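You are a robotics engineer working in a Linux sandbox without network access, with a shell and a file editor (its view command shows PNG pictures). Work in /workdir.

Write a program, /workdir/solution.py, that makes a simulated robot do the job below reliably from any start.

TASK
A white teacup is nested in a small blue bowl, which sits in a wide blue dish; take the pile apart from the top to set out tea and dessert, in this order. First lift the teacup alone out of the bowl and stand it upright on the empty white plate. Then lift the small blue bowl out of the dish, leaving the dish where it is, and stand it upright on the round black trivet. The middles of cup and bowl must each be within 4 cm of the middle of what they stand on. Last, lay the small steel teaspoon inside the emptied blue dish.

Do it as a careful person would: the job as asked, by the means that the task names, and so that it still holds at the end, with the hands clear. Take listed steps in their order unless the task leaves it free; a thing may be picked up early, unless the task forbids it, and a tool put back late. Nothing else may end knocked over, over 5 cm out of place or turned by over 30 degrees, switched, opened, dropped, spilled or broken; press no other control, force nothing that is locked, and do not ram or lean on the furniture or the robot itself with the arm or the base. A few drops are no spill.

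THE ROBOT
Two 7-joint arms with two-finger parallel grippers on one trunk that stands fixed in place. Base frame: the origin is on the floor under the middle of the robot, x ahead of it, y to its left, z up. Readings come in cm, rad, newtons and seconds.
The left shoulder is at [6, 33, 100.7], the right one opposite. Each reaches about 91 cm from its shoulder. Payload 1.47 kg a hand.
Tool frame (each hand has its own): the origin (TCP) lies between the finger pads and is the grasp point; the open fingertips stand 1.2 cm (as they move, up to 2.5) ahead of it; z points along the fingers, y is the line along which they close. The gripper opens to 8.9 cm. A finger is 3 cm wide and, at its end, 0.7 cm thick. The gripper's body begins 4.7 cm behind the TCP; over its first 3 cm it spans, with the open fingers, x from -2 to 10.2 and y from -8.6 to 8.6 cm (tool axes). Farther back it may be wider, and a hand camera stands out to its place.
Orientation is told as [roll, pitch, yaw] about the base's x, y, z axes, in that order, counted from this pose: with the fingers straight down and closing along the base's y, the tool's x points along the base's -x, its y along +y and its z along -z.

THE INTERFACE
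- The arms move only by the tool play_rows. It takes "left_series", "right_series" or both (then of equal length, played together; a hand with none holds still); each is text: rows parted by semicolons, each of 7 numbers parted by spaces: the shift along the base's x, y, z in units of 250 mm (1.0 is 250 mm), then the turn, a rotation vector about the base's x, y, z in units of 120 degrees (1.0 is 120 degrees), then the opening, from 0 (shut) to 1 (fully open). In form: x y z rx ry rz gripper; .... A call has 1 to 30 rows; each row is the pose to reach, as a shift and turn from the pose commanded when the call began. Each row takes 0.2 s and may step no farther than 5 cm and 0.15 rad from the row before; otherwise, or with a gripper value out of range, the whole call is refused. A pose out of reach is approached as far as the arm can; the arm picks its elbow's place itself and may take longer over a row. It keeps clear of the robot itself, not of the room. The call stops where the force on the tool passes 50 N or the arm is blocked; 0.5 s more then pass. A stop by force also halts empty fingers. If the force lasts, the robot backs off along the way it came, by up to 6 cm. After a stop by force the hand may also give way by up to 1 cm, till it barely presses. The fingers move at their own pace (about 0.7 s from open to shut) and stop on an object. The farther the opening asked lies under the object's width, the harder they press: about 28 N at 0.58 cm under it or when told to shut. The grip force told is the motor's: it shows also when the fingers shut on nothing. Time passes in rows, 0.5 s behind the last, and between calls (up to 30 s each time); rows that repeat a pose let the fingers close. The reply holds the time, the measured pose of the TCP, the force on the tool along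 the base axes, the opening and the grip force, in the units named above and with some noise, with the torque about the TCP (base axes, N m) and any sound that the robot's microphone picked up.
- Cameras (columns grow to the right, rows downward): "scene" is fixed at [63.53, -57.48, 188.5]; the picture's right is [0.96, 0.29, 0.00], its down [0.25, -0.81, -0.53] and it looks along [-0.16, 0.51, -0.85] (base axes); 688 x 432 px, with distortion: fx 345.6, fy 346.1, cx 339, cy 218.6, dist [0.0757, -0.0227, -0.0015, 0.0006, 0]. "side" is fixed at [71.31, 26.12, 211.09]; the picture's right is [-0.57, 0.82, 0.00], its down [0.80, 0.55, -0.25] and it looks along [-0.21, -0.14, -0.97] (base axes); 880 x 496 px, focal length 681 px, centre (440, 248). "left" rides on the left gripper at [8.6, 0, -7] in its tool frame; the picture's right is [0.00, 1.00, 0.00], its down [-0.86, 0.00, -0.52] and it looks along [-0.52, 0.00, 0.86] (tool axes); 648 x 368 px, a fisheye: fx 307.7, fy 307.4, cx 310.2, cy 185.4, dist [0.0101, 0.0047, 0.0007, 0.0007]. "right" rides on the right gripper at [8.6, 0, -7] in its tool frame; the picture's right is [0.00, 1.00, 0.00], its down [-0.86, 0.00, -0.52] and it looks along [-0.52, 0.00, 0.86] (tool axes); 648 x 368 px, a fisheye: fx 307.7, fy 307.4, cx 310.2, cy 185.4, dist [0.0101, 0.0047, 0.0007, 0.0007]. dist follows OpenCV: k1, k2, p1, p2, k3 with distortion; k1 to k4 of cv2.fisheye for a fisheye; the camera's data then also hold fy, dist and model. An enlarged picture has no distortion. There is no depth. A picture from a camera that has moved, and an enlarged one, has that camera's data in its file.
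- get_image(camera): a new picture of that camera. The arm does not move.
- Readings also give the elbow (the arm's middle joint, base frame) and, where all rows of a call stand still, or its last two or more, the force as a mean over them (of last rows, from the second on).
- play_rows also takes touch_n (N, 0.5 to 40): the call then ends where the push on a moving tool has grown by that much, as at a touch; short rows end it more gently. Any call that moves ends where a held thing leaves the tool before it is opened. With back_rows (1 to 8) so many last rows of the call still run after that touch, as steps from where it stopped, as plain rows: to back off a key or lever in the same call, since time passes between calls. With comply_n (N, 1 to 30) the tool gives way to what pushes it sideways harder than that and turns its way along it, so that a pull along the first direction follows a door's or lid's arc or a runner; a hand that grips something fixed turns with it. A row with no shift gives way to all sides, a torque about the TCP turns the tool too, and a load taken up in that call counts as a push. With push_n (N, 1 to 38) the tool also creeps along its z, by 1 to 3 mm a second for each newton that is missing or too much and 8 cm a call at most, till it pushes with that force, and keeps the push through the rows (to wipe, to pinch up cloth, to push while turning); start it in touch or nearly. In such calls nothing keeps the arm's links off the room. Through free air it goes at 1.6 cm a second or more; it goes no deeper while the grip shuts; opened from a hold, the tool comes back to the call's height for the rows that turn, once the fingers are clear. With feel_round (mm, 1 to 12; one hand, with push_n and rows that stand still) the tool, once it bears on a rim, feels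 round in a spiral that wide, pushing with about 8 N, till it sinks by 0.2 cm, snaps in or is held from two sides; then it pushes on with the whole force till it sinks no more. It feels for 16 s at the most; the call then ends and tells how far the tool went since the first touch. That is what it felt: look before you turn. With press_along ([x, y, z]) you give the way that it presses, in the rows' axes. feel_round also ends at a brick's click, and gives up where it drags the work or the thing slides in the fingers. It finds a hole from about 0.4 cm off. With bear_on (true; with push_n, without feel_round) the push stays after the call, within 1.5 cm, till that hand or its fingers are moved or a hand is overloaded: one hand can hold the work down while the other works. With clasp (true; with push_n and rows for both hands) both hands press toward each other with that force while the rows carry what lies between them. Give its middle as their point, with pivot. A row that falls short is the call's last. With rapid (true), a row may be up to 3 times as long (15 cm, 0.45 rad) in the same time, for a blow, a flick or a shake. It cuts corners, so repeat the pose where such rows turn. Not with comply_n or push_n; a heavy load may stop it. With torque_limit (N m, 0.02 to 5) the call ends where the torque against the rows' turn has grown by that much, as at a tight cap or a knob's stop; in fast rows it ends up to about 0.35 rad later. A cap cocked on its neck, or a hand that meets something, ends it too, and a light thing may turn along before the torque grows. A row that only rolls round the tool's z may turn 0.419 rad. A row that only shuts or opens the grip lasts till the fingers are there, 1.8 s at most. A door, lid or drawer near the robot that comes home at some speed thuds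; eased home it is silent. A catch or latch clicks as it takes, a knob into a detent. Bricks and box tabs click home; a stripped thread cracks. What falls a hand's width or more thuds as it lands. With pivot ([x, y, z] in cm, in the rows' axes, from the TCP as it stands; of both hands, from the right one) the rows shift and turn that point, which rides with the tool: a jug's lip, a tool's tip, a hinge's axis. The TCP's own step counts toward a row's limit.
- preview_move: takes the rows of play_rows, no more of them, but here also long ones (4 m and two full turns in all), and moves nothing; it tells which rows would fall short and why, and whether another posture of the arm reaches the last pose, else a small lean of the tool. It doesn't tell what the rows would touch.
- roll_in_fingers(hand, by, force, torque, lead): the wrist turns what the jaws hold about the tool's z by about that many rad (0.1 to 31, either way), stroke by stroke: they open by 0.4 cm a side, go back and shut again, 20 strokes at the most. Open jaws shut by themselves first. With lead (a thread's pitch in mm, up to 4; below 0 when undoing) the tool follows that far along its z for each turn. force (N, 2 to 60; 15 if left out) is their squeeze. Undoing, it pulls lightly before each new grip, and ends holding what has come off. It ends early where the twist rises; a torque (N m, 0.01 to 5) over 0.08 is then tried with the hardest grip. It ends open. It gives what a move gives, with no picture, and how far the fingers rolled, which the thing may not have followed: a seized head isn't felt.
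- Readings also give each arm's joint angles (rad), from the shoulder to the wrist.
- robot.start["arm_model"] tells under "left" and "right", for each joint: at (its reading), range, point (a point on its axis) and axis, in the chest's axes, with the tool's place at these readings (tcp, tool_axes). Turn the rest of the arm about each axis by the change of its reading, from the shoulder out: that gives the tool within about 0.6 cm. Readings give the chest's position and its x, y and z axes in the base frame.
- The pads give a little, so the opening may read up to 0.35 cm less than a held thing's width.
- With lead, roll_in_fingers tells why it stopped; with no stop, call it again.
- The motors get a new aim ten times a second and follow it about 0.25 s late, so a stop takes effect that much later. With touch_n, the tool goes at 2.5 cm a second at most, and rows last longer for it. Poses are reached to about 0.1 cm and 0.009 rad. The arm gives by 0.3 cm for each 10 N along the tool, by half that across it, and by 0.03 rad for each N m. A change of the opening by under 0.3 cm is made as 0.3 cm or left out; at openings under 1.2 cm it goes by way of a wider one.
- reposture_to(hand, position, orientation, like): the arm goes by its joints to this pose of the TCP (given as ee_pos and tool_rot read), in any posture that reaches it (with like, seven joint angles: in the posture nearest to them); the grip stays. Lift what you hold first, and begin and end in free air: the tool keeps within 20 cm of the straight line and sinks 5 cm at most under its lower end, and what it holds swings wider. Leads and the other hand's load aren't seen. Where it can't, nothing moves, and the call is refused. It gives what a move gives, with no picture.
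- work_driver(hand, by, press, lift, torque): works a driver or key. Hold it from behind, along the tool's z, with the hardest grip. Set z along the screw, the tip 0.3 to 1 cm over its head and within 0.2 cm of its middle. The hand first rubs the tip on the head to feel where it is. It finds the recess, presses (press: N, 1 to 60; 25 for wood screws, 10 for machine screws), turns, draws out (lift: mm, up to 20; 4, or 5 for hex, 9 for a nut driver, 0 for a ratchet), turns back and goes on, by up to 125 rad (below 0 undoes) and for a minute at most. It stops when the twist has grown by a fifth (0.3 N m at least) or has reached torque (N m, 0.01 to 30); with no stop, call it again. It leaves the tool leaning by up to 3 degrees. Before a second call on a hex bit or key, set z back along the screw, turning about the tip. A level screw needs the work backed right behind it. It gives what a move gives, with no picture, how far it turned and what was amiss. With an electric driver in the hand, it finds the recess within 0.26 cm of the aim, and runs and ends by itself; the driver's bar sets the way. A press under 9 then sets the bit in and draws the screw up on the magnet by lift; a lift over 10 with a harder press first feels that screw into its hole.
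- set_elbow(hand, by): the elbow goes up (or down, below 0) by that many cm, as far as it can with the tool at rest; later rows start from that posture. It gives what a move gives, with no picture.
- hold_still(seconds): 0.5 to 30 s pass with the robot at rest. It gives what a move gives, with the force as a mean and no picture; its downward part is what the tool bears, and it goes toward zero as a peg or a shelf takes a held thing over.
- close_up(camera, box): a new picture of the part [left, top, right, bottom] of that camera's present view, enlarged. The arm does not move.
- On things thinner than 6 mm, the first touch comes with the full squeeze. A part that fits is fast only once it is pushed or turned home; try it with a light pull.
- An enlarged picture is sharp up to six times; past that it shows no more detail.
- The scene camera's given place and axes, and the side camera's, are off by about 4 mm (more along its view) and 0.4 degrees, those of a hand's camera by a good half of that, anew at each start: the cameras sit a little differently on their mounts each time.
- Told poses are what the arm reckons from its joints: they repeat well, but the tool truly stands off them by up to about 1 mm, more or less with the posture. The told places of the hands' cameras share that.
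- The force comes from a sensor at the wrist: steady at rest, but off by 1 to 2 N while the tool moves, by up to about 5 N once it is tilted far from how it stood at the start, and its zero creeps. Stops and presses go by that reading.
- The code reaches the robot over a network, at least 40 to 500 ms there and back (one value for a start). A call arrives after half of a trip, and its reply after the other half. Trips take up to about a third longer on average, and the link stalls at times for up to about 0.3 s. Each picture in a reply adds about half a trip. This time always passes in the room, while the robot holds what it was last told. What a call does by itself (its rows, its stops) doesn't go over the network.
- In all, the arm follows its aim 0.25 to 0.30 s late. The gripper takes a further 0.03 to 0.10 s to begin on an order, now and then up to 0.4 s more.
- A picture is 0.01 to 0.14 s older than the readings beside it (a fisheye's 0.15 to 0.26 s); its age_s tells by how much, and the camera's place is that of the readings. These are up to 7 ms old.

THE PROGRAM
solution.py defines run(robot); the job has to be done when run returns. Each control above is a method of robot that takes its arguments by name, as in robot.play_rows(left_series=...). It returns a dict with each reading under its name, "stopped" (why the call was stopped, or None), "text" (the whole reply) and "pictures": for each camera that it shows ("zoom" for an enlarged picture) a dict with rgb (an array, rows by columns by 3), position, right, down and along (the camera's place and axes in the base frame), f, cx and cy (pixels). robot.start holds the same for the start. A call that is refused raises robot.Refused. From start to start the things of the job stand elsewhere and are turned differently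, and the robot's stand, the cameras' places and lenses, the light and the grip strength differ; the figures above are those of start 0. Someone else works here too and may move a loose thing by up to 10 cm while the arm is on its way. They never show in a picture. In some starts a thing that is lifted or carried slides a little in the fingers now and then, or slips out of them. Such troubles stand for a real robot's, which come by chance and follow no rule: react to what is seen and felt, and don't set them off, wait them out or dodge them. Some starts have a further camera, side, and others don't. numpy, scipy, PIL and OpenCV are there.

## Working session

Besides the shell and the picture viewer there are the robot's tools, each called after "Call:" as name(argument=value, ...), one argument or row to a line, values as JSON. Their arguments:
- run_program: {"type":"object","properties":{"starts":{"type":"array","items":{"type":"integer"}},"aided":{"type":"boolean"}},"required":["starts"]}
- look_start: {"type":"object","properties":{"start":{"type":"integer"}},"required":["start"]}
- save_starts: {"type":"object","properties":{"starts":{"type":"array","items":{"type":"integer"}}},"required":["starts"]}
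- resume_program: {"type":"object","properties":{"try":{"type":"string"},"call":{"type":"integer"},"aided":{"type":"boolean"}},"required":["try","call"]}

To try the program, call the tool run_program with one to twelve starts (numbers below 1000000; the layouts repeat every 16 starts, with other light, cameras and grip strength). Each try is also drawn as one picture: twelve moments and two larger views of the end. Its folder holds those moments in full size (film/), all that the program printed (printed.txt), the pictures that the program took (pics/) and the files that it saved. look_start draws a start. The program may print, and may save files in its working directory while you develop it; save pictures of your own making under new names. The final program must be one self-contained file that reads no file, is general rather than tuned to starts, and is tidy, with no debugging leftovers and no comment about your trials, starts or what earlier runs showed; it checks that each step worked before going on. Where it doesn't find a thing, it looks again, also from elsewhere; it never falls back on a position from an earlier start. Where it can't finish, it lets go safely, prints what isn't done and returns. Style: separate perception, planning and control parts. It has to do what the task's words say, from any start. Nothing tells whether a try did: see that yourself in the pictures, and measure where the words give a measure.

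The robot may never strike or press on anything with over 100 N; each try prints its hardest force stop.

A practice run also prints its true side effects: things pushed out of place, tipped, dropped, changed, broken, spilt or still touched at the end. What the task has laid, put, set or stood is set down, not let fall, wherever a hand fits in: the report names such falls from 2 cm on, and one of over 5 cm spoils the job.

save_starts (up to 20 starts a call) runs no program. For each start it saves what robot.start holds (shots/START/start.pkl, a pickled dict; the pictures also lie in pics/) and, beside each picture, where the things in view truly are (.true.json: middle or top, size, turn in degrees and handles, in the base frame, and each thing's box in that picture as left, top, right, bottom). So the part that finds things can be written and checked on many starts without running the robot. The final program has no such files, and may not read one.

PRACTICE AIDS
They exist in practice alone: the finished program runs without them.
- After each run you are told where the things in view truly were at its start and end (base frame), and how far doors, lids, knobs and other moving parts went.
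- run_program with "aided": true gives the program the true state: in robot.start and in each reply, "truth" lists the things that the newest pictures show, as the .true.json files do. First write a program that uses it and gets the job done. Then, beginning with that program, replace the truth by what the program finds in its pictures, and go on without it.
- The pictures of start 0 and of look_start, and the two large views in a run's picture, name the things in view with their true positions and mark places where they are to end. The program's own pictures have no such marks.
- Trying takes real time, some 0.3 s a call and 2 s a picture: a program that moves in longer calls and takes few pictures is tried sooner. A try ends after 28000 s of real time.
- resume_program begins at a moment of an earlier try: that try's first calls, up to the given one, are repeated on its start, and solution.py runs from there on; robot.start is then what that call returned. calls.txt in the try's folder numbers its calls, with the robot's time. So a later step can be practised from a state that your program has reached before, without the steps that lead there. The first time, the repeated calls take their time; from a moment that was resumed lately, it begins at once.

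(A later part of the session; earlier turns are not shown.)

```bash
cat /tmp/on_things.txt | head -80; cat /tmp/bash_jobs.1000/96f8142aedc8/stdout | tail -20; cat /tmp/bash_jobs.1000/96f8142aedc8/stderr | tail
```

```text
[  0.09   0.09   1.    16.84   0.79  -0.27 -11.45] 019_start61/view020
[ 0.1   0.27  0.37 21.6  -0.76 -0.24 -4.34] 013_start44/view025
[ 0.16  0.52  0.3  27.76  0.35 -1.33  7.09] 013_start42/view020
[ 0.2   0.66  0.3  28.93  0.05 -0.12  1.56] 013_start46/view045
[ 0.2   0.68  0.3  24.6  -0.14  0.05 -0.08] 013_start46/view046
[ 0.26  0.44  0.58 22.46 -0.18  0.48  6.9 ] 013_start44/view018
[ 0.36  0.5   0.72 21.91 -0.52  0.42  4.39] 013_start44/view061
[ 0.37  0.37  1.   20.05 -0.34 -0.05  0.77] 019_start67/view019

[ 0.49  0.53  0.92  5.2   1.63 -2.4 ] 013_start46/view027
[ 0.43  0.43  1.   -8.27 -3.81  1.01] 013_start47/view059
[ 0.42  0.42  1.   -8.28 -3.63  1.01] 013_start47/view030
[  0.4    0.4    1.   -11.93   0.46  -2.42] 019_start64/view017
[  0.37   0.44   0.84  -5.75 -10.38  -4.01] 013_start41/view023
[  0.36   0.36   1.   -11.46   9.3    1.58] 018_start57/view019
24 103
[[ 0.09  0.17  0.3  15.03 -0.68 -0.86 -9.84]
 [ 0.17  0.37  0.32 15.77 -0.52 -0.28 -4.49]
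 [ 0.42  0.5   1.   22.22 -0.16  0.01  0.88]
 [ 0.78  0.78  1.   28.39  0.59  0.5   7.  ]]
[  0.09   0.09   1.    16.84   0.79  -0.27 -11.45] 019_start61/view020
[ 0.1   0.27  0.37 21.6  -0.76 -0.24 -4.34] 013_start44/view025
[ 0.16  0.52  0.3  27.76  0.35 -1.33  7.09] 013_start42/view020
[ 0.2   0.66  0.3  28.93  0.05 -0.12  1.56] 013_start46/view045
[ 0.2   0.68  0.3  24.6  -0.14  0.05 -0.08] 013_start46/view046
[ 0.26  0.44  0.58 22.46 -0.18  0.48  6.9 ] 013_start44/view018
[ 0.36  0.5   0.72 21.91 -0.52  0.42  4.39] 013_start44/view061
[ 0.37  0.37  1.   20.05 -0.34 -0.05  0.77] 019_start67/view019

[ 0.49  0.53  0.92  5.2   1.63 -2.4 ] 013_start46/view027
[ 0.43  0.43  1.   -8.27 -3.81  1.01] 013_start47/view059
[ 0.42  0.42  1.   -8.28 -3.63  1.01] 013_start47/view030
[  0.4    0.4    1.   -11.93   0.46  -2.42] 019_start64/view017
[  0.37   0.44   0.84  -5.75 -10.38  -4.01] 013_start41/view023
[  0.36   0.36   1.   -11.46   9.3    1.58] 018_start57/view019
24 103
[[ 0.09  0.17  0.3  15.03 -0.68 -0.86 -9.84]
 [ 0.17  0.37  0.32 15.77 -0.52 -0.28 -4.49]
 [ 0.42  0.5   1.   22.22 -0.16  0.01  0.88]
 [ 0.78  0.78  1.   28.39  0.59  0.5   7.  ]]
```

```bash
cd /workdir && cat build.sh && wc -l dev/p*.py && cat dev/p0_head.py dev/p1_perception.py
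```

```text
#!/bin/bash
cd /workdir/dev; cat p0_head.py p1_perception.py p1b_spoon.py p2_planning.py p3_control.py p4_job.py "$@" > ../solution.py; cd ..; python3 -c "import solution"
   97 dev/p0_head.py
  277 dev/p1_perception.py
  156 dev/p1b_spoon.py
  277 dev/p2_planning.py
  145 dev/p3_control.py
  330 dev/p4_job.py
 1282 total
"""Take a pile of crockery apart to set out tea and dessert.

The teacup goes from the small bowl onto the plate, the small bowl from the
dish onto the trivet, and the teaspoon into the emptied dish.

Lengths are in cm and angles in rad, in the robot's base frame unless said otherwise.
"""
from dataclasses import dataclass, field, replace
from itertools import chain, product

import cv2
import numpy as np
from scipy.optimize import least_squares, minimize
from scipy.spatial.transform import Rotation

UP = np.array([0.0, 0.0, 1.0])


# =============================================================================
# The things and the gripper
# =============================================================================

@dataclass(frozen=True)
class Kind:
    """A thing of the job, told by its outline. The round ones have a rim for that."""
    name: str
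    radius: float           # of the outline
    height: float           # of the outline over the foot
    cue: str = ""           # the picture quantity in which the rim shows
    profile: str = ""       # across the rim: "fall" (outward), "step" (either way) or "ridge"
    section: tuple = ()     # of the upper side: (distance from the middle, height over the foot)
    evidence: float = 0.45  # the share of the rim that has to show

    @property
    def seat(self):
        """The height over the foot at which another thing stands in or on it."""
        return self.section[0][1]


CUP = Kind("teacup", 4.22, 6.25, "light", "ridge", ((0, 6.3), (7.0, 6.3)), evidence=0.78)
BOWL = Kind("small bowl", 5.82, 5.3, "red", "fall", ((0, 0.9), (2.5, 1.0), (4.6, 2.8), (5.5, 5.3), (5.9, 5.3)))
DISH = Kind("dish", 11.45, 4.5, "blue", "fall", ((0, 0.6), (4.6, 0.6), (7.8, 3.8), (11.5, 4.5)))
PLATE = Kind("plate", 9.97, 2.0, "light", "step", ((0, 0.6), (6.0, 0.6), (10.0, 2.0)))
TRIVET = Kind("trivet", 9.0, 1.5, "dark", "fall", ((0, 1.8), (9.0, 1.8)))
SPOON = Kind("teaspoon", 7.1, 0.7)
SPOON_NECK = 2.3            # from the spoon's middle to where its head begins
SPOON_HEAD_HALF_WIDTH = 1.54
SPOON_ARCH = ((-5.0, -0.55), (2.0, 0.6), (3.0, 0.3), (7.0, 0.1))       # (along, up) from its middle

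TOOL_DOWN = np.diag([-1.0, 1.0, -1.0])      # the tool's axes at zero roll, pitch and yaw
FINGERTIP = 2.5                             # ahead of the TCP, with the fingers nearly shut
FULL_OPENING = 8.9
HAND_CAMERA = np.array([8.6, 0.0, -7.0])    # in the tool frame
HANDS = ("left", "right")


def unit(vector):
    return vector / np.linalg.norm(vector, axis=-1, keepdims=True)


def heading(angle):
    """The level unit vector at this angle from the base's x."""
    return np.array([np.cos(angle), np.sin(angle), 0.0])


def bearing(vector):
    return float(np.arctan2(vector[1], vector[0]))


def wrap(angle):
    return (angle + np.pi) % (2 * np.pi) - np.pi


def apart(a, b):
    """The level distance between two points."""
    return float(np.hypot(a[0] - b[0], a[1] - b[1]))


def spoon_arch(along):
    return np.interp(along, *np.transpose(SPOON_ARCH))


def at_height(point, z):
    return np.array([point[0], point[1], z])


def tipping(normal):
    """The shortest rotation that takes the vertical to this normal."""
    axis = np.cross(UP, normal)
    sine = np.linalg.norm(axis)
    return Rotation.from_rotvec(axis * np.arctan2(sine, normal[2]) / max(sine, 1e-9))


def turning(angle):
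    return Rotation.from_rotvec(angle * UP)


RIM_SPOKES = 120        # lines across a rim along which its edge is sought


# =============================================================================
# Perception
# =============================================================================

@dataclass(frozen=True)
class Rim:
    """A round thing as seen: the middle and the normal of its rim."""
    kind: Kind
    centre: np.ndarray
    normal: np.ndarray = field(default_factory=UP.copy)
    score: float = 0.0

    @property
    def tilt(self):
        return float(np.arccos(np.clip(self.normal[2], -1, 1)))

    @property
    def foot(self):
        return self.centre - self.kind.height * self.normal

    def spokes(self, count):
        """Unit vectors from the middle toward the rim, evenly spread."""
        angles = np.linspace(0, 2 * np.pi, count, endpoint=False)
        return tipping(self.normal).apply(np.stack([np.cos(angles), np.sin(angles), 0 * angles], 1))

    def body(self):
        """Points whose convex hull holds the thing."""
        rings = self.kind.radius * np.multiply.outer((0.55, 0.92, 1.05), self.spokes(16))
        return np.vstack([self.foot + ring + level * self.kind.height * self.normal
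                          for ring, level in zip(rings, (0.0, 0.4, 1.0))])


@dataclass(frozen=True)
class Spoon:
    """The teaspoon as seen: its middle, and the bearing and slope from its handle to its head."""
    centre: np.ndarray
    angle: float
    slope: float = 0.0
    score: float = 0.0

    @property
    def normal(self):
        return np.cos(self.slope) * UP - np.sin(self.slope) * heading(self.angle)

    @property
    def foot(self):
        return self.centre - SPOON.height * self.normal

    def points(self, places):
        """The points at these places on and round it, given as along + i across."""
        across = heading(self.angle + np.pi / 2)
        local = np.stack([places.real, places.imag, spoon_arch(places.real)], -1)
        return self.centre + local @ [np.cross(across, self.normal), across, self.normal]


class View:
    """One picture with its camera. `hidden` lists convex bodies that stand in its way."""

    def __init__(self, picture, hidden=()):
        self.picture, self.hidden = picture, hidden
        self.position = np.asarray(picture["position"], float)
        self.axes = np.array([picture["right"], picture["down"], picture["along"]], float)
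        rgb = np.asarray(picture["rgb"], np.float32)
        red, blue, light = (np.log(image + 12) for image in (rgb[..., 0], rgb[..., 2], rgb.mean(2)))
        self.images = {"light": light, "dark": -light, "red": red, "blue": blue - red,
                       "clear": self._clear_part(rgb, hidden)}

    def _clear_part(self, rgb, hidden):
        clear = np.ones(rgb.shape[:2], np.uint8)
        for corners in hidden:
            pixels = np.clip(self.project(corners), -3000, 3000).astype(np.int32)
            cv2.fillConvexPoly(clear, cv2.convexHull(pixels), 0)
        return cv2.erode(clear, np.ones((7, 7), np.uint8), borderValue=0).astype(np.float32)

    def without(self, rims):
        """The same view with these things left out."""
        return View(self.picture, [*self.hidden, *(rim.body() for rim in rims)])

    def project(self, points):
        picture = self.picture
        x, y, z = np.moveaxis((points - self.position) @ self.axes.T, -1, 0)
        off_axis = np.hypot(x, y) + 1e-9
        angle = np.arctan2(off_axis, z)
        if picture.get("model") == "fisheye":
            bent = angle * np.polyval([*picture["dist"][::-1], 1], angle ** 2)
            u, v = x * bent / off_axis, y * bent / off_axis
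        else:
            spread = np.tan(np.minimum(angle, 1.5))
            u, v = x * spread / off_axis, y * spread / off_axis
            if picture.get("dist") is not None:
                k1, k2, p1, p2, k3 = picture["dist"]
                r2 = np.minimum(spread ** 2, 2.5)
                gain = np.polyval([k3, k2, k1, 1], r2)
                u, v = (u * gain + 2 * p1 * u * v + p2 * (r2 + 2 * u * u),
                        v * gain + 2 * p2 * u * v + p1 * (r2 + 2 * v * v))
        return np.stack([picture["cx"] + picture["f"] * u,
                         picture["cy"] + picture.get("fy", picture["f"]) * v], -1)

    def sample(self, points, cue):
        """A cue's values at a two-dimensional array of points, and which of them are in view."""
        pixels = np.clip(self.project(points), -9, 9999).astype(np.float32)
        values = cv2.remap(self.images[cue], pixels, None, cv2.INTER_LINEAR, borderMode=cv2.BORDER_REPLICATE)
        return values, cv2.remap(self.images["clear"], pixels, None, cv2.INTER_NEAREST) > 0

    def pixel_size(self, point):
        return np.linalg.norm(point - self.position) / self.picture["f"]


def plane_grid(centre, half_sizes, cell, normal=UP):
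    """Points on a plane; on a level one the rows run along x and the columns along y."""
    first, second = tipping(normal).as_matrix().T[:2]
    along, across = (cell * np.arange(-(half // cell), half // cell + 1) for half in half_sizes)
    return centre + along[:, None, None] * first + across[None, :, None] * second


def edge_field(view, grid, cue, faint):
    """Edges on a plane: their strength (0 to 1; a half at a slope of `faint`), direction, and what is in view."""
    values, seen = view.sample(grid, cue)
    slope_x, slope_y = np.gradient(cv2.GaussianBlur(values, (0, 0), 0.8))
    power = slope_x ** 2 + slope_y ** 2
    return seen * power / (power + faint ** 2), np.arctan2(slope_y, slope_x), seen


def outline_kernel(points, weights):
    """Spread weights at points (in cells from the middle) over a correlation kernel."""
    half = int(np.abs(points).max()) + 2
    kernel = np.zeros((2 * half + 1, 2 * half + 1), np.float32)
    low = np.floor(points).astype(int)
    for corner in ((0, 0), (0, 1), (1, 0), (1, 1)):
        share = np.prod(1 - np.abs(low + corner - points), axis=1)
        np.add.at(kernel, tuple((low + corner + half).T), share * weights / len(points))
    return kernel


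def correlate(image, points, weights):
    return cv2.filter2D(image.astype(np.float32), -1, outline_kernel(points, weights),
                        borderType=cv2.BORDER_CONSTANT)


def edge_waves(strength, direction, orders):
    return {(wave, order): (strength * wave(order * direction)).astype(np.float32)
            for order in orders for wave in (np.cos, np.sin)}


def outline_match(waves, points, directions):
    """For each cell, how well the edges agree with an outline laid there (1 at best)."""
    return 2 * sum(correlate(image, points, wave(order * directions))
                   for (wave, order), image in waves.items()) / len(waves)


def peaks(scores, count, spacing):
    """The indices of the highest cells that are this many cells apart."""
    scores = scores.copy()
    for _ in range(count):
        row, column = np.unravel_index(np.argmax(scores), scores.shape)
        yield row, column
        cv2.circle(scores, (int(column), int(row)), int(spacing), -1.0, -1)


def rim_candidates(view, kind, centre, half_sizes, normal=UP, count=2):
    """The best places for a rim on the plane through `centre`, at most `half_sizes` from it."""
    cell = kind.radius / 26
    margin = kind.radius + 3 * cell
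    grid = plane_grid(centre, np.add(half_sizes, margin), cell, normal)
    strength, direction, seen = edge_field(view, grid, kind.cue, 0.04 if kind.profile == "fall" else 0.008)
    angles = np.linspace(0, 2 * np.pi, 180, endpoint=False)
    circle = kind.radius / cell * np.stack([np.cos(angles), np.sin(angles)], 1)
    waves = edge_waves(strength, direction, (1, 2, 4) if kind.profile == "fall" else (2, 4))
    scores = outline_match(waves, circle, angles + np.pi) / np.maximum(correlate(seen, circle, 1.0), 0.7)
    inner = (slice(int(margin / cell), -int(margin / cell)),) * 2
    scores, grid = scores[inner], grid[inner]
    return [Rim(kind, grid[index], normal, float(scores[index])) for index in peaks(scores, count, 5)]


def rim_edges(view, rim, width):
    """Look across the rim, `width` to either side. Gives the points where it shows, and the share that is in view."""
    kind, spokes = rim.kind, rim.spokes(RIM_SPOKES)
    blur = max(0.06, 0.7 * view.pixel_size(rim.centre))
    flank = max(0.3, 2 * blur) if kind.profile == "ridge" else 1.5 * blur
    step = blur / 3
    shift, reach = round(flank / step), int(max(width, 2 * blur) / step)
    radii = kind.radius + step * np.arange(-reach - shift, reach + shift + 1)
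    values, seen = view.sample(rim.centre + radii[None, :, None] * spokes[:, None], kind.cue)
    values = cv2.GaussianBlur(values, (0, 0), sigmaX=2, sigmaY=0.6)
    inside, on, outside = values[:, :-2 * shift], values[:, shift:-shift], values[:, 2 * shift:]
    if kind.profile == "ridge":
        response, least = on - (inside + outside) / 2 - 0.4 * np.abs(inside - outside), 0.012
    elif kind.profile == "step":
        response, least = np.maximum(inside - outside, 0.6 * (outside - inside)), 0.012
    else:
        response, least = inside - outside, 0.1
    best, seen = response.argmax(1), seen.all(1)
    shows = seen & (response.max(1) > least) & (best > 0) & (best < 2 * reach)
    return (rim.centre + radii[best + shift, None] * spokes)[shows], seen.mean()


def rim_misses(view, rim, points):
    """How far outside the rim the lines of sight through these points cross its plane."""
    rays = points - view.position
    crossings = view.position + rays * ((rim.centre - view.position) @ rim.normal / (rays @ rim.normal))[:, None]
    return np.linalg.norm(crossings - rim.centre, axis=1) - rim.kind.radius


def fit_rim(view, rim, freedom):
    """Fit a rim to its edges: x and y (freedom 2), also z (3), also its tilt (5).

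    The result's score is the share of the rim in view on which an edge lies.
    """
    def moved(start, change):
        change = np.pad(change, (0, 5 - freedom))
        normal = unit(tipping(start.normal).apply([change[3], change[4], start.kind.radius]))
        return replace(start, centre=start.centre + change[:3], normal=normal)

    def misses(change, start, edges):
        return np.concatenate([rim_misses(view, moved(start, change), edges) / tolerance, 0.1 * change])

    tolerance = max(0.022 * rim.kind.radius, 0.8 * view.pixel_size(rim.centre))
    for width in (0.7, 0.5, 0.35):
        edges, _ = rim_edges(view, rim, width)
        if len(edges) < 25:
            return replace(rim, score=0.0)
        rim = moved(rim, least_squares(misses, np.zeros(freedom), args=(rim, edges), loss="cauchy", max_nfev=20).x)
    edges, in_view = rim_edges(view, rim, 4 * tolerance)
    hits = np.sum(np.abs(rim_misses(view, rim, edges)) < tolerance) / RIM_SPOKES
    return replace(rim, score=hits / max(in_view, 0.6))


def ring_median(view, rim, cue, low, high):
    """A cue's median over a band round the rim's middle, between two multiples of its radius."""
    radii = rim.kind.radius * np.linspace(low, high, 8)
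    values, seen = view.sample(rim.centre + radii[None, :, None] * rim.spokes(60)[:, None], cue)
    return float(np.median(values[seen])) if seen.any() else np.nan


def has_right_colour(view, rim):
    blue, light = (ring_median(view, rim, cue, 0.82, 0.95) - ring_median(view, rim, cue, 1.1, 1.3)
                   for cue in ("blue", "light"))
    if rim.kind is DISH:
        return blue > 0.3
    if rim.kind is PLATE:
        return blue < 0.2 and light > -0.2
    if rim.kind is TRIVET:
        return blue < 0.25 and light < -0.25
    return ring_median(view, rim, "blue", 0.2, 0.9) < 0.3


def find_rim(views, kind, centre, half_sizes, foot_heights, freedom):
    """The best standing rim of this kind round `centre` in any of the views, or None."""
    found = []
    for view in views:
        for z in foot_heights:
            for candidate in rim_candidates(view, kind, at_height(centre, z + kind.height), half_sizes, count=4):
                if candidate.score > 0.3 and has_right_colour(view, candidate):
                    rim = fit_rim(view, candidate, freedom)
                    distance = np.linalg.norm(rim.centre - view.position)
                    if rim.score > kind.evidence and abs(rim.foot[2] - z) < 0.05 * distance:
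                        found.append(rim)
    return max(found, key=lambda rim: rim.score, default=None)


def find_handle(view, cup):
    """The bearing of the cup's handle: a light bar that stands out from under the rim."""
    count = 120
    spokes = cup.spokes(count)
    sideways = np.cross(cup.normal, spokes)
    radii, depths = np.linspace(5.0, 6.4, 8), np.linspace(0.7, 1.3, 8)
    middle = cup.centre + radii[None, :, None] * spokes[:, None] - depths[None, :, None] * cup.normal
    (left, seen_left), (on, _), (right, seen_right) = (view.sample(middle + side * sideways[:, None], "red")
                                                       for side in (-0.85, 0.0, 0.85))
    contrast = np.tanh(8 * np.minimum(on - left, on - right)) * (seen_left & seen_right)
    contrast = contrast.mean(1)
    return 2 * np.pi / count * int(np.argmax(np.roll(contrast, 1) + contrast + np.roll(contrast, -1)))
```

```bash
cd /workdir && cat dev/p1b_spoon.py dev/p2_planning.py
```

```text
def spoon_outline(grown=0.0):
    """The handle's and the head's outline: points (along + i across, from the middle) and edge directions."""
    along = np.linspace(-SPOON.radius + 0.3, SPOON_NECK - 0.2 - grown, 60)
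    half_width = np.interp(along, [-SPOON.radius, -4.0, SPOON_NECK], [0.44, 0.42, 0.18]) + grown
    handle = np.concatenate([along + 1j * half_width, along - 1j * half_width])
    turn = np.linspace(-2.7, 2.7, 80)
    long, short = (SPOON.radius - SPOON_NECK) / 2 + grown, SPOON_HEAD_HALF_WIDTH + grown
    head = (SPOON.radius + SPOON_NECK) / 2 + long * np.cos(turn) + 1j * short * np.sin(turn)
    return (handle, np.pi / 2), (head, np.arctan2(long * np.sin(turn), short * np.cos(turn)))


def spoon_surroundings():
    """To one side of the handle and of the head: where the edge of a longer thing would go on, and the ground."""
    past = SPOON.radius + np.linspace(0.8, 3.0, 15)
    return [(overrun, ground[ground.imag > 0])
            for overrun, (ground, _) in zip((-past + 0.4j, past - 0.8 + 1.2j), spoon_outline(1.2))]


SPOON_PARTS = list(zip(spoon_outline(), spoon_surroundings()))


def spoon_score(match, clutter=None):
    """Handle and head both have to show. Edges round them count against it, but little if to one side only."""
    score = 1.0
    for (outline, (overrun, ground)), weight in zip(SPOON_PARTS, (0.4, 0.6)):
        part = match(*outline)
        if clutter:
            sides = [np.maximum(match(mirror(overrun), np.pi / 2), 0) + clutter(mirror(ground))
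                     for mirror in (np.array, np.conj)]
            part = part - 0.48 * np.minimum(*sides) - 0.12 * np.maximum(*sides)
        score = score * np.maximum(part, 0.02) ** weight
    return score


def spoon_candidates(view, centre, half_sizes, count=6):
    """The best places for the spoon on the level plane through `centre`."""
    cell = 0.22
    grid = plane_grid(centre, np.add(half_sizes, SPOON.radius), cell)
    strength, direction, _ = edge_field(view, grid, "red", 0.035)
    waves, strong = edge_waves(strength, direction, (2,)), strength ** 3

    def scores_at(angle):
        def cells(points):
            return Spoon(np.zeros(3), angle).points(points)[:, :2] / cell

        return spoon_score(lambda points, directions: outline_match(waves, cells(points), directions + angle),
                           lambda points: correlate(strong, cells(points), 1.0))

    angles = np.linspace(0, 2 * np.pi, 72, endpoint=False)
    scores = np.array([scores_at(angle) for angle in angles])
    best, turned = scores.max(0), scores.argmax(0)
    return [Spoon(grid[index], angles[turned[index]], score=float(best[index]))
            for index in peaks(best, count, 3 / cell)]


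def fit_spoon(view, spoon):
    """Shift and turn the spoon, at its height and slope, till its outline lies best on the edges."""
    cell, half = max(0.16, 0.7 * view.pixel_size(spoon.centre)), SPOON.radius + 7
    grid = plane_grid(spoon.centre, (half, half), cell)
    strength, direction, _ = edge_field(view, grid, "red", 0.03)
    layers = np.dstack([*edge_waves(strength, direction, (2,)).values(), strength ** 3]).astype(np.float32)
    camera = view.position - spoon.centre

    def moved(change, final=False):
        trial = Spoon(spoon.centre + at_height(change, 0.0), spoon.angle + change[2] / SPOON.radius, spoon.slope)

        def read(points):
            rays = trial.points(points) - view.position
            cells = (camera - rays * camera[2] / rays[:, 2:])[None, :, 1::-1] / cell + len(grid) // 2
            return cv2.remap(layers, cells.astype(np.float32), None, cv2.INTER_LINEAR)[0].T

        def match(points, directions):
            cosine, sine, _ = read(points)
            doubled = 2 * (directions + trial.angle)
            return np.mean(cosine * np.cos(doubled) + sine * np.sin(doubled))

        def clutter(points):
            return read(points)[2].mean()

        return replace(trial, score=float(spoon_score(match, clutter if final else None)))

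    about_head = np.append(-0.36 * heading(spoon.angle + np.pi / 2)[:2], 0.55)
    fits = [minimize(lambda change: -moved(change).score, start, method="Nelder-Mead",
                     options={"initial_simplex": start + 0.25 * np.eye(4, 3, -1), "xatol": 0.02, "fatol": 1e-3})
            for start in np.outer((-1, 0, 1), about_head)]
    return moved(min(fits, key=lambda fit: fit.fun).x, final=True)


def spoon_looks(view, spoon):
    """From 0 to 1: how well the neck is a thin bar on even ground, and the head grey and mottled like steel."""
    def rings(low, high, cue):
        return view.sample(spoon.points(np.array([spoon_outline(grown)[1][0]
                                                  for grown in np.linspace(low, high, 7)])), cue)[0]

    neck = view.sample(spoon.points(np.linspace(-3, 1.5, 24)[:, None] + 1j * np.linspace(-0.9, 0.9, 19)), "red")[0]
    flanks, middle = np.stack([neck[:, :3].mean(1), neck[:, -3:].mean(1)]), neck[:, 4:-4]
    bar = np.maximum(flanks.min(0) - middle.min(1), middle.max(1) - flanks.max(0)) - 0.5 * np.ptp(flanks, axis=0)
    head = rings(-1.2, -0.3, "red")
    mottle = np.sort([quarter.std() for quarter in np.split(head, 4, 1)])[:2].mean()
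    shade = np.median(head) - np.percentile(rings(1.0, 3.0, "red"), 80)
    tint = np.median(rings(-1.2, -0.3, "blue"))
    return float(np.interp(np.percentile(bar, 65), (-0.2, 0.0, 0.15), (0.3, 0.85, 1.0))
                 * np.interp(mottle, (0.04, 0.125), (0, 1))
                 * np.interp(shade, (-1.3, -0.85), (0, 1))
                 * np.interp(tint, (-0.6, -0.35), (0, 1)))


def spoons_on_counter(view, centre, half_sizes, counter):
    view = view.without(counter.rims.values())
    for spoon in spoon_candidates(view, at_height(centre, counter.height + SPOON.height), half_sizes):
        yield fit_spoon(view, spoon)


def spoons_in_bowl(view, centre, half_sizes, counter):
    """With the head in the bowl's well and the handle over its rim."""
    bowl = counter.rims.get(BOWL)
    if bowl and apart(bowl.centre, centre) < max(half_sizes) + BOWL.radius:
        for angle in np.linspace(0, 2 * np.pi, 36, endpoint=False):
            yield fit_spoon(view, Spoon(bowl.centre - 0.7 * UP - 4.4 * heading(angle), angle, np.radians(-35)))


def spoons_on_things(view, centre, half_sizes, counter):
    for level in (TRIVET.height, DISH.height):
        for spoon in spoon_candidates(view, at_height(centre, counter.height + level), half_sizes):
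            for _ in range(3):
                spoon = fit_spoon(view, counter.resting(spoon, view.position))
            if spoon.foot[2] > counter.height + 0.2:
                yield spoon


def find_spoon(view, centre, half_sizes, counter, strictness=1.0):
    """The spoon round `centre`, or None. The fewer places a search tries, the less it takes to be sure."""
    for search, least_score in ((spoons_on_counter, 0.42), (spoons_in_bowl, 0.15), (spoons_on_things, 0.42)):
        found = [replace(spoon, score=spoon.score * spoon_looks(view, spoon))
                 for spoon in search(view, centre, half_sizes, counter)]
        best = max(found, key=lambda spoon: spoon.score, default=None)
        if best and best.score > strictness * least_score:
            return best
    return None


def spoon_over_dish(view, dish):
    """The middle of a spoon-long thing that shows against the blue of the dish, or None."""
    cell = 0.15
    grid = plane_grid(dish.centre, (DISH.radius, DISH.radius), cell)
    blue, seen = view.sample(grid, "blue")
    limit = 0.4 * ring_median(view, dish, "blue", 0.2, 0.9) + 0.6 * ring_median(view, dish, "blue", 1.1, 1.3)
    grey = seen & (blue < limit) & (np.linalg.norm(grid - dish.centre, axis=-1) < DISH.radius - 0.7)
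    count, labels = cv2.connectedComponents(cv2.dilate(grey.astype(np.uint8), np.ones((7, 7), np.uint8)))
    if count < 2:
        return None
    points = grid[grey & (labels == np.bincount(labels[grey]).argmax())]
    middle, radius = cv2.minEnclosingCircle(points[:, :2].astype(np.float32))
    return at_height(middle, dish.centre[2]) if 0.65 < radius / SPOON.radius < 1.3 else None


# =============================================================================
# Planning
# =============================================================================

CARRY_CLEARANCE = 2.5       # under a carried thing, which may sag in the fingers
TRAVEL_HEIGHT = 15.0        # of an empty hand over the counter


@dataclass(frozen=True)
class Pose:
    """A pose of the tool: the TCP, the direction from the fingers to the wrist, and the turn about that."""
    position: np.ndarray
    back: np.ndarray
    yaw: float

    @staticmethod
    def of(position, rotation):
        back = rotation.apply(UP)
        return Pose(np.asarray(position, float), back, float((tipping(back).inv() * rotation).as_rotvec()[2]))

    @staticmethod
    def leaning(toward, lean, camera_bearing):
        """At the origin, the fingers pointing down and by `lean` toward a bearing."""
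        return Pose(np.zeros(3), np.cos(lean) * UP - np.sin(lean) * heading(toward), wrap(camera_bearing + np.pi))

    @property
    def rotation(self):
        return tipping(self.back) * turning(self.yaw)

    def points(self, in_tool_frame):
        return self.position + np.asarray(in_tool_frame, float) @ (self.rotation.as_matrix() @ TOOL_DOWN).T

    def shifted(self, shift):
        return replace(self, position=self.position + shift)

    def backed_off(self, distance):
        return self.shifted(distance * self.back)

    def raised_to(self, z):
        return self.shifted(max(z - self.position[2], 0.0) * UP)


def box_corners(xs, ys, zs):
    return np.array(np.meshgrid(xs, ys, zs)).reshape(3, -1).T


def fingertip_points(opening):
    inner, outer = opening / 2, opening / 2 + 0.7
    return box_corners((-1.5, 0, 1.5), (-outer, -inner, inner, outer), (FINGERTIP,))


GRIPPER_BODY = np.vstack([box_corners((-1.6, 1.6), (-3.5, 0, 3.5), (-1.0,)),
                          box_corners((-2, 2), (-7, -3.5, 0, 3.5, 7), (-4.7,)),
                          box_corners((6, 10.2), (-2.5, 2.5), (-5.0,)),
                          box_corners((-6, 4), (-5, 0, 5), (-11.0, -20.0))])


class Counter:
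    """What is known of the counter: its height, and the round things on it."""

    def __init__(self, height):
        self.height = height
        self.rims = {}

    def note(self, rim):
        self.rims[rim.kind] = rim

    def goal_on(self, stand):
        """Where a thing's foot is to end. The spoon spans the dish's well, about half way up."""
        return at_height(self.rims[stand].centre, self.height + (DISH.height / 2 if stand is DISH else stand.seat))

    def top(self, points, margin=0.0, without=None):
        """The height of whatever stands at these points, or within `margin` of them."""
        top = np.full(np.shape(points)[:-1], self.height)
        for kind, rim in self.rims.items():
            if kind is not without:
                radii, heights = np.transpose(kind.section)
                distance = np.linalg.norm((points - (rim.centre + rim.foot) / 2)[..., :2], axis=-1)
                base = rim.centre[2] - kind.height + kind.radius * np.sin(rim.tilt)
                over = base + np.interp(distance + margin, radii, heights)
                top = np.where(distance < radii[-1] + margin, np.maximum(top, over), top)
        return top

    def resting(self, spoon, camera):
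        """The spoon, moved along the camera's line of sight and sloped so that it rests on what is under it."""
        along = np.linspace(-6.5, 6.5, 26)
        heights = self.top(spoon.points(along)) - (spoon_arch(along) - spoon_arch(along[0])) * (along < SPOON_NECK)
        slopes = (heights[None, 13:] - heights[:13, None]) / (along[None, 13:] - along[:13, None])
        middles = heights[:13, None] - slopes * along[:13, None]
        sight = spoon.centre - camera
        return Spoon(camera + sight * (middles.max() + SPOON.height - camera[2]) / sight[2], spoon.angle,
                     np.arcsin(np.clip(slopes.flat[middles.argmax()], -0.6, 0.6)))

    def clearance(self, points, margin=0.0, without=None):
        return float(np.min(points[:, 2] - self.top(points, margin, without)))

    def overhang(self, points):
        """How far points stand out past the plate, where the counter may end at a wall."""
        if PLATE not in self.rims:
            return 0.0
        plate = self.rims[PLATE].centre
        return float(np.max(np.sign(plate[1]) * (points[:, 1] - plate[1]))) - PLATE.radius


class Reach:
    """Which poses suit one arm, from its model."""

    def __init__(self, model, chest):
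        joints = np.array(model["point"], float)
        fingers = np.array(model["tool_axes"][2], float)
        wrist_to_tcp = np.array(model["tcp"]) - joints[5]
        self.shoulder = np.asarray(chest, float) + joints[1]
        self.span = np.linalg.norm(joints[3] - joints[1]) + np.linalg.norm(joints[5] - joints[3])
        self.hand_length = wrist_to_tcp @ fingers
        self.wrist_offset = np.linalg.norm(wrist_to_tcp - self.hand_length * fingers)
        self.roll_sense = -np.sign(np.dot(model["axis"][6], fingers))

    def outward(self, point):
        return bearing(point - self.shoulder)

    def spare(self, pose):
        """By how much the arm could stretch farther."""
        flange = pose.position + self.hand_length * pose.back - self.shoulder
        along = flange @ pose.back
        return self.span - np.hypot(along, np.linalg.norm(flange - along * pose.back) - self.wrist_offset)

    def strain(self, pose):
        """Zero for an easy pose. It grows as the arm stretches and as the last joint nears its end."""
        spare, roll = self.spare(pose), abs(wrap(pose.yaw + np.pi - self.outward(pose.position)))
        if spare < 0.8 or roll > 2.7:
            return np.inf
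        return 0.3 * max(4.0 - spare, 0.0) + 2.0 * max(roll - 2.0, 0.0)

    def unwound(self, start, last_joint, poses):
        """The poses, each with its yaw counted the way round that keeps the last joint in its range."""
        result = []
        for pose in poses:
            swing = wrap(self.outward(pose.position) - self.outward(start.position))
            neutral = start.yaw + swing - self.roll_sense * last_joint
            result.append(replace(pose, yaw=neutral + wrap(pose.yaw - neutral)))
        return result

    def rest(self, counter):
        side = np.sign(self.shoulder[1])
        return Pose(at_height(self.shoulder + [28.0, 0.0, 0.0], counter.height + 28.0), UP, side * np.pi / 2)


@dataclass(frozen=True)
class Pinch:
    """How a wall is pinched: one finger inside, one outside, leaning as the wall does."""
    radius: float
    depth: float
    lean: float
    opening: float


PINCHES = {CUP: Pinch(4.0, 2.8, np.radians(10), 2.5), BOWL: Pinch(5.7, 2.7, np.radians(19), 2.6)}
SPOON_OPENING = 2.6
SPOON_BITE = 0.85                   # how far the fingertips go past the spoon's handle
SPOON_TAIL = -5.2                   # from the spoon's middle
HANDLE_BERTH = np.radians(43)       # kept between the cup's handle and the pinch


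@dataclass(frozen=True)
class Grip:
    """A way to hold a thing: the tool's pose from the thing's foot while it stands level."""
    local: Pose
    opening: float
    depth: float        # how far the fingers go in past the thing's top
    cost: float = 0.0

    def pose(self, foot, turn=0.0, normal=UP):
        rotation = tipping(normal) * turning(turn)
        return Pose.of(foot + rotation.apply(self.local.position), rotation * self.local.rotation)

    def foot(self, pose):
        """Where the thing's foot is while the tool holds it at this pose."""
        return pose.position - (pose.rotation * self.local.rotation.inv()).apply(self.local.position)


@dataclass(frozen=True)
class Plan:
    hand: str
    grip: Grip
    turn: float         # about the vertical, between taking the thing and setting it down
    cost: float


def rim_grips(kind, handle=None):
    """Pinches all round a rim, except at the handle, with the camera to either side."""
    pinch = PINCHES[kind]
    if handle is None:
        places = np.linspace(0, 2 * np.pi, 24, endpoint=False)
    else:
        places = handle + np.linspace(HANDLE_BERTH, 2 * np.pi - HANDLE_BERTH, 19)
    for place in places:
        for side in (-1, 1):
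            pose = Pose.leaning(place + np.pi, pinch.lean, place + side * np.pi / 2)
            pose = pose.shifted(pinch.radius * heading(place) + kind.height * UP)
            yield Grip(pose.backed_off(FINGERTIP - pinch.depth), pinch.opening, pinch.depth)


def spoon_grips(spoon):
    """Grips across the spoon's middle, or its tail if that sticks up. A hand that leans along it reaches farther."""
    places = [(0.0, 0.0)] + ([(SPOON_TAIL, 2.0 * spoon.slope)] if spoon.slope < -0.1 else [])
    for (along, cost), way, lean in product(places, (0.0, np.pi), np.radians((0, 10, 18, 26, 34, 42))):
        pose = Pose.leaning(spoon.angle + way, lean, spoon.angle + way)
        lowest = pose.points([-1.3, 0, FINGERTIP])[2]
        middle = pose.points([-1.5 * np.sin(lean), 0, FINGERTIP - SPOON.height])
        under_handle = along * heading(spoon.angle) + (SPOON.height + spoon_arch(along) - SPOON_BITE) * UP
        yield Grip(pose.shifted(under_handle - at_height(middle, lowest)), SPOON_OPENING, 1.5, cost + 1.5 * lean)


def pose_cost(reach, counter, pose, opening, without=None):
    """What speaks against a pose: strain, and the gripper's nearness to other things."""
    strain = reach.strain(pose.raised_to(counter.height + 13.0))
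    if np.isinf(strain):
        return strain
    body = pose.points(GRIPPER_BODY)
    return (strain
            + 1.0 * max(0.1 - counter.clearance(pose.points(fingertip_points(opening)), 0.3, without), 0.0)
            + 3.0 * max(0.8 - counter.clearance(body, 1.0, without), 0.0)
            + 2.0 * max(counter.overhang(body) + 1.0, 0.0))


def plan_transfer(reaches, counter, kind, thing, grips, goal):
    """Ways to take a thing and stand its foot at `goal`, the best first."""
    plans = []
    for grip in grips:
        taking = grip.pose(thing.foot, normal=thing.normal)
        for hand, reach in reaches.items():
            cost = grip.cost + pose_cost(reach, counter, taking, grip.opening, kind) + 3.0 * (1 - taking.back[2])
            if np.isfinite(cost):
                rest, turn = best_turn(reach, counter, grip, kind, goal)
                plans.append(Plan(hand, grip, turn, cost + rest))
    return sorted((plan for plan in plans if np.isfinite(plan.cost)), key=lambda plan: plan.cost)


def best_turn(reach, counter, grip, kind, goal, present=0.0):
    """The cost and the turn of the best way to hold a thing at `goal`."""
    return min((pose_cost(reach, counter, grip.pose(goal, present + change), grip.opening, kind) + 0.2 * abs(change),
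                present + change) for change in np.radians(np.arange(-160, 161, 20)))


def carry_path(counter, grip, kind, start, goal, turns):
    """Poses that carry a thing, level and low, from over `start` to over `goal`."""
    count = int(apart(start, goal) / 2) + 2
    feet = np.linspace(start, goal, count)
    needed = np.maximum(counter.top(feet, kind.radius + 1.5, kind), counter.height + 2.0) + CARRY_CLEARANCE
    along = np.linspace(0, apart(start, goal), count)
    feet[:, 2] = np.max(needed[None, :] - 0.7 * np.abs(along[:, None] - along[None, :]), axis=1)
    return [grip.pose(foot, turn) for foot, turn in zip(feet, np.linspace(*turns, count))]


def travel_path(counter, start, goal):
    """Poses that take an empty hand to `goal`, over everything on the counter."""
    if apart(start.position, goal.position) < 2.5 and abs(wrap(goal.yaw - start.yaw)) < 0.3:
        return [goal]
    height = counter.height + TRAVEL_HEIGHT
    return [start.raised_to(height), goal.raised_to(height), goal]


def viewpoints(reach, counter, point, distance, yaw, turn):
    """Poses from which the hand's camera sees a point past the fingers. The best, about `turn` off `yaw`, is first."""
    sight = np.array([-np.sin(0.33), 0.0, np.cos(0.33)])
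    outward, options = reach.outward(point), []
    for lean in np.radians((0, 12, 24, 36)):
        for side in np.radians(np.arange(-120, 121, 20)):
            pose = Pose.leaning(outward, lean, outward + side)
            pose = pose.shifted(point - pose.points(HAND_CAMERA + distance * sight))
            pose = pose.raised_to(counter.height + TRAVEL_HEIGHT)
            cost = pose_cost(reach, counter, pose, FULL_OPENING) + lean + 0.3 * abs(abs(wrap(pose.yaw - yaw)) - turn)
            if np.isfinite(cost):
                options.append((cost, pose))
    return [pose for _, pose in sorted(options, key=lambda option: option[0])]
```

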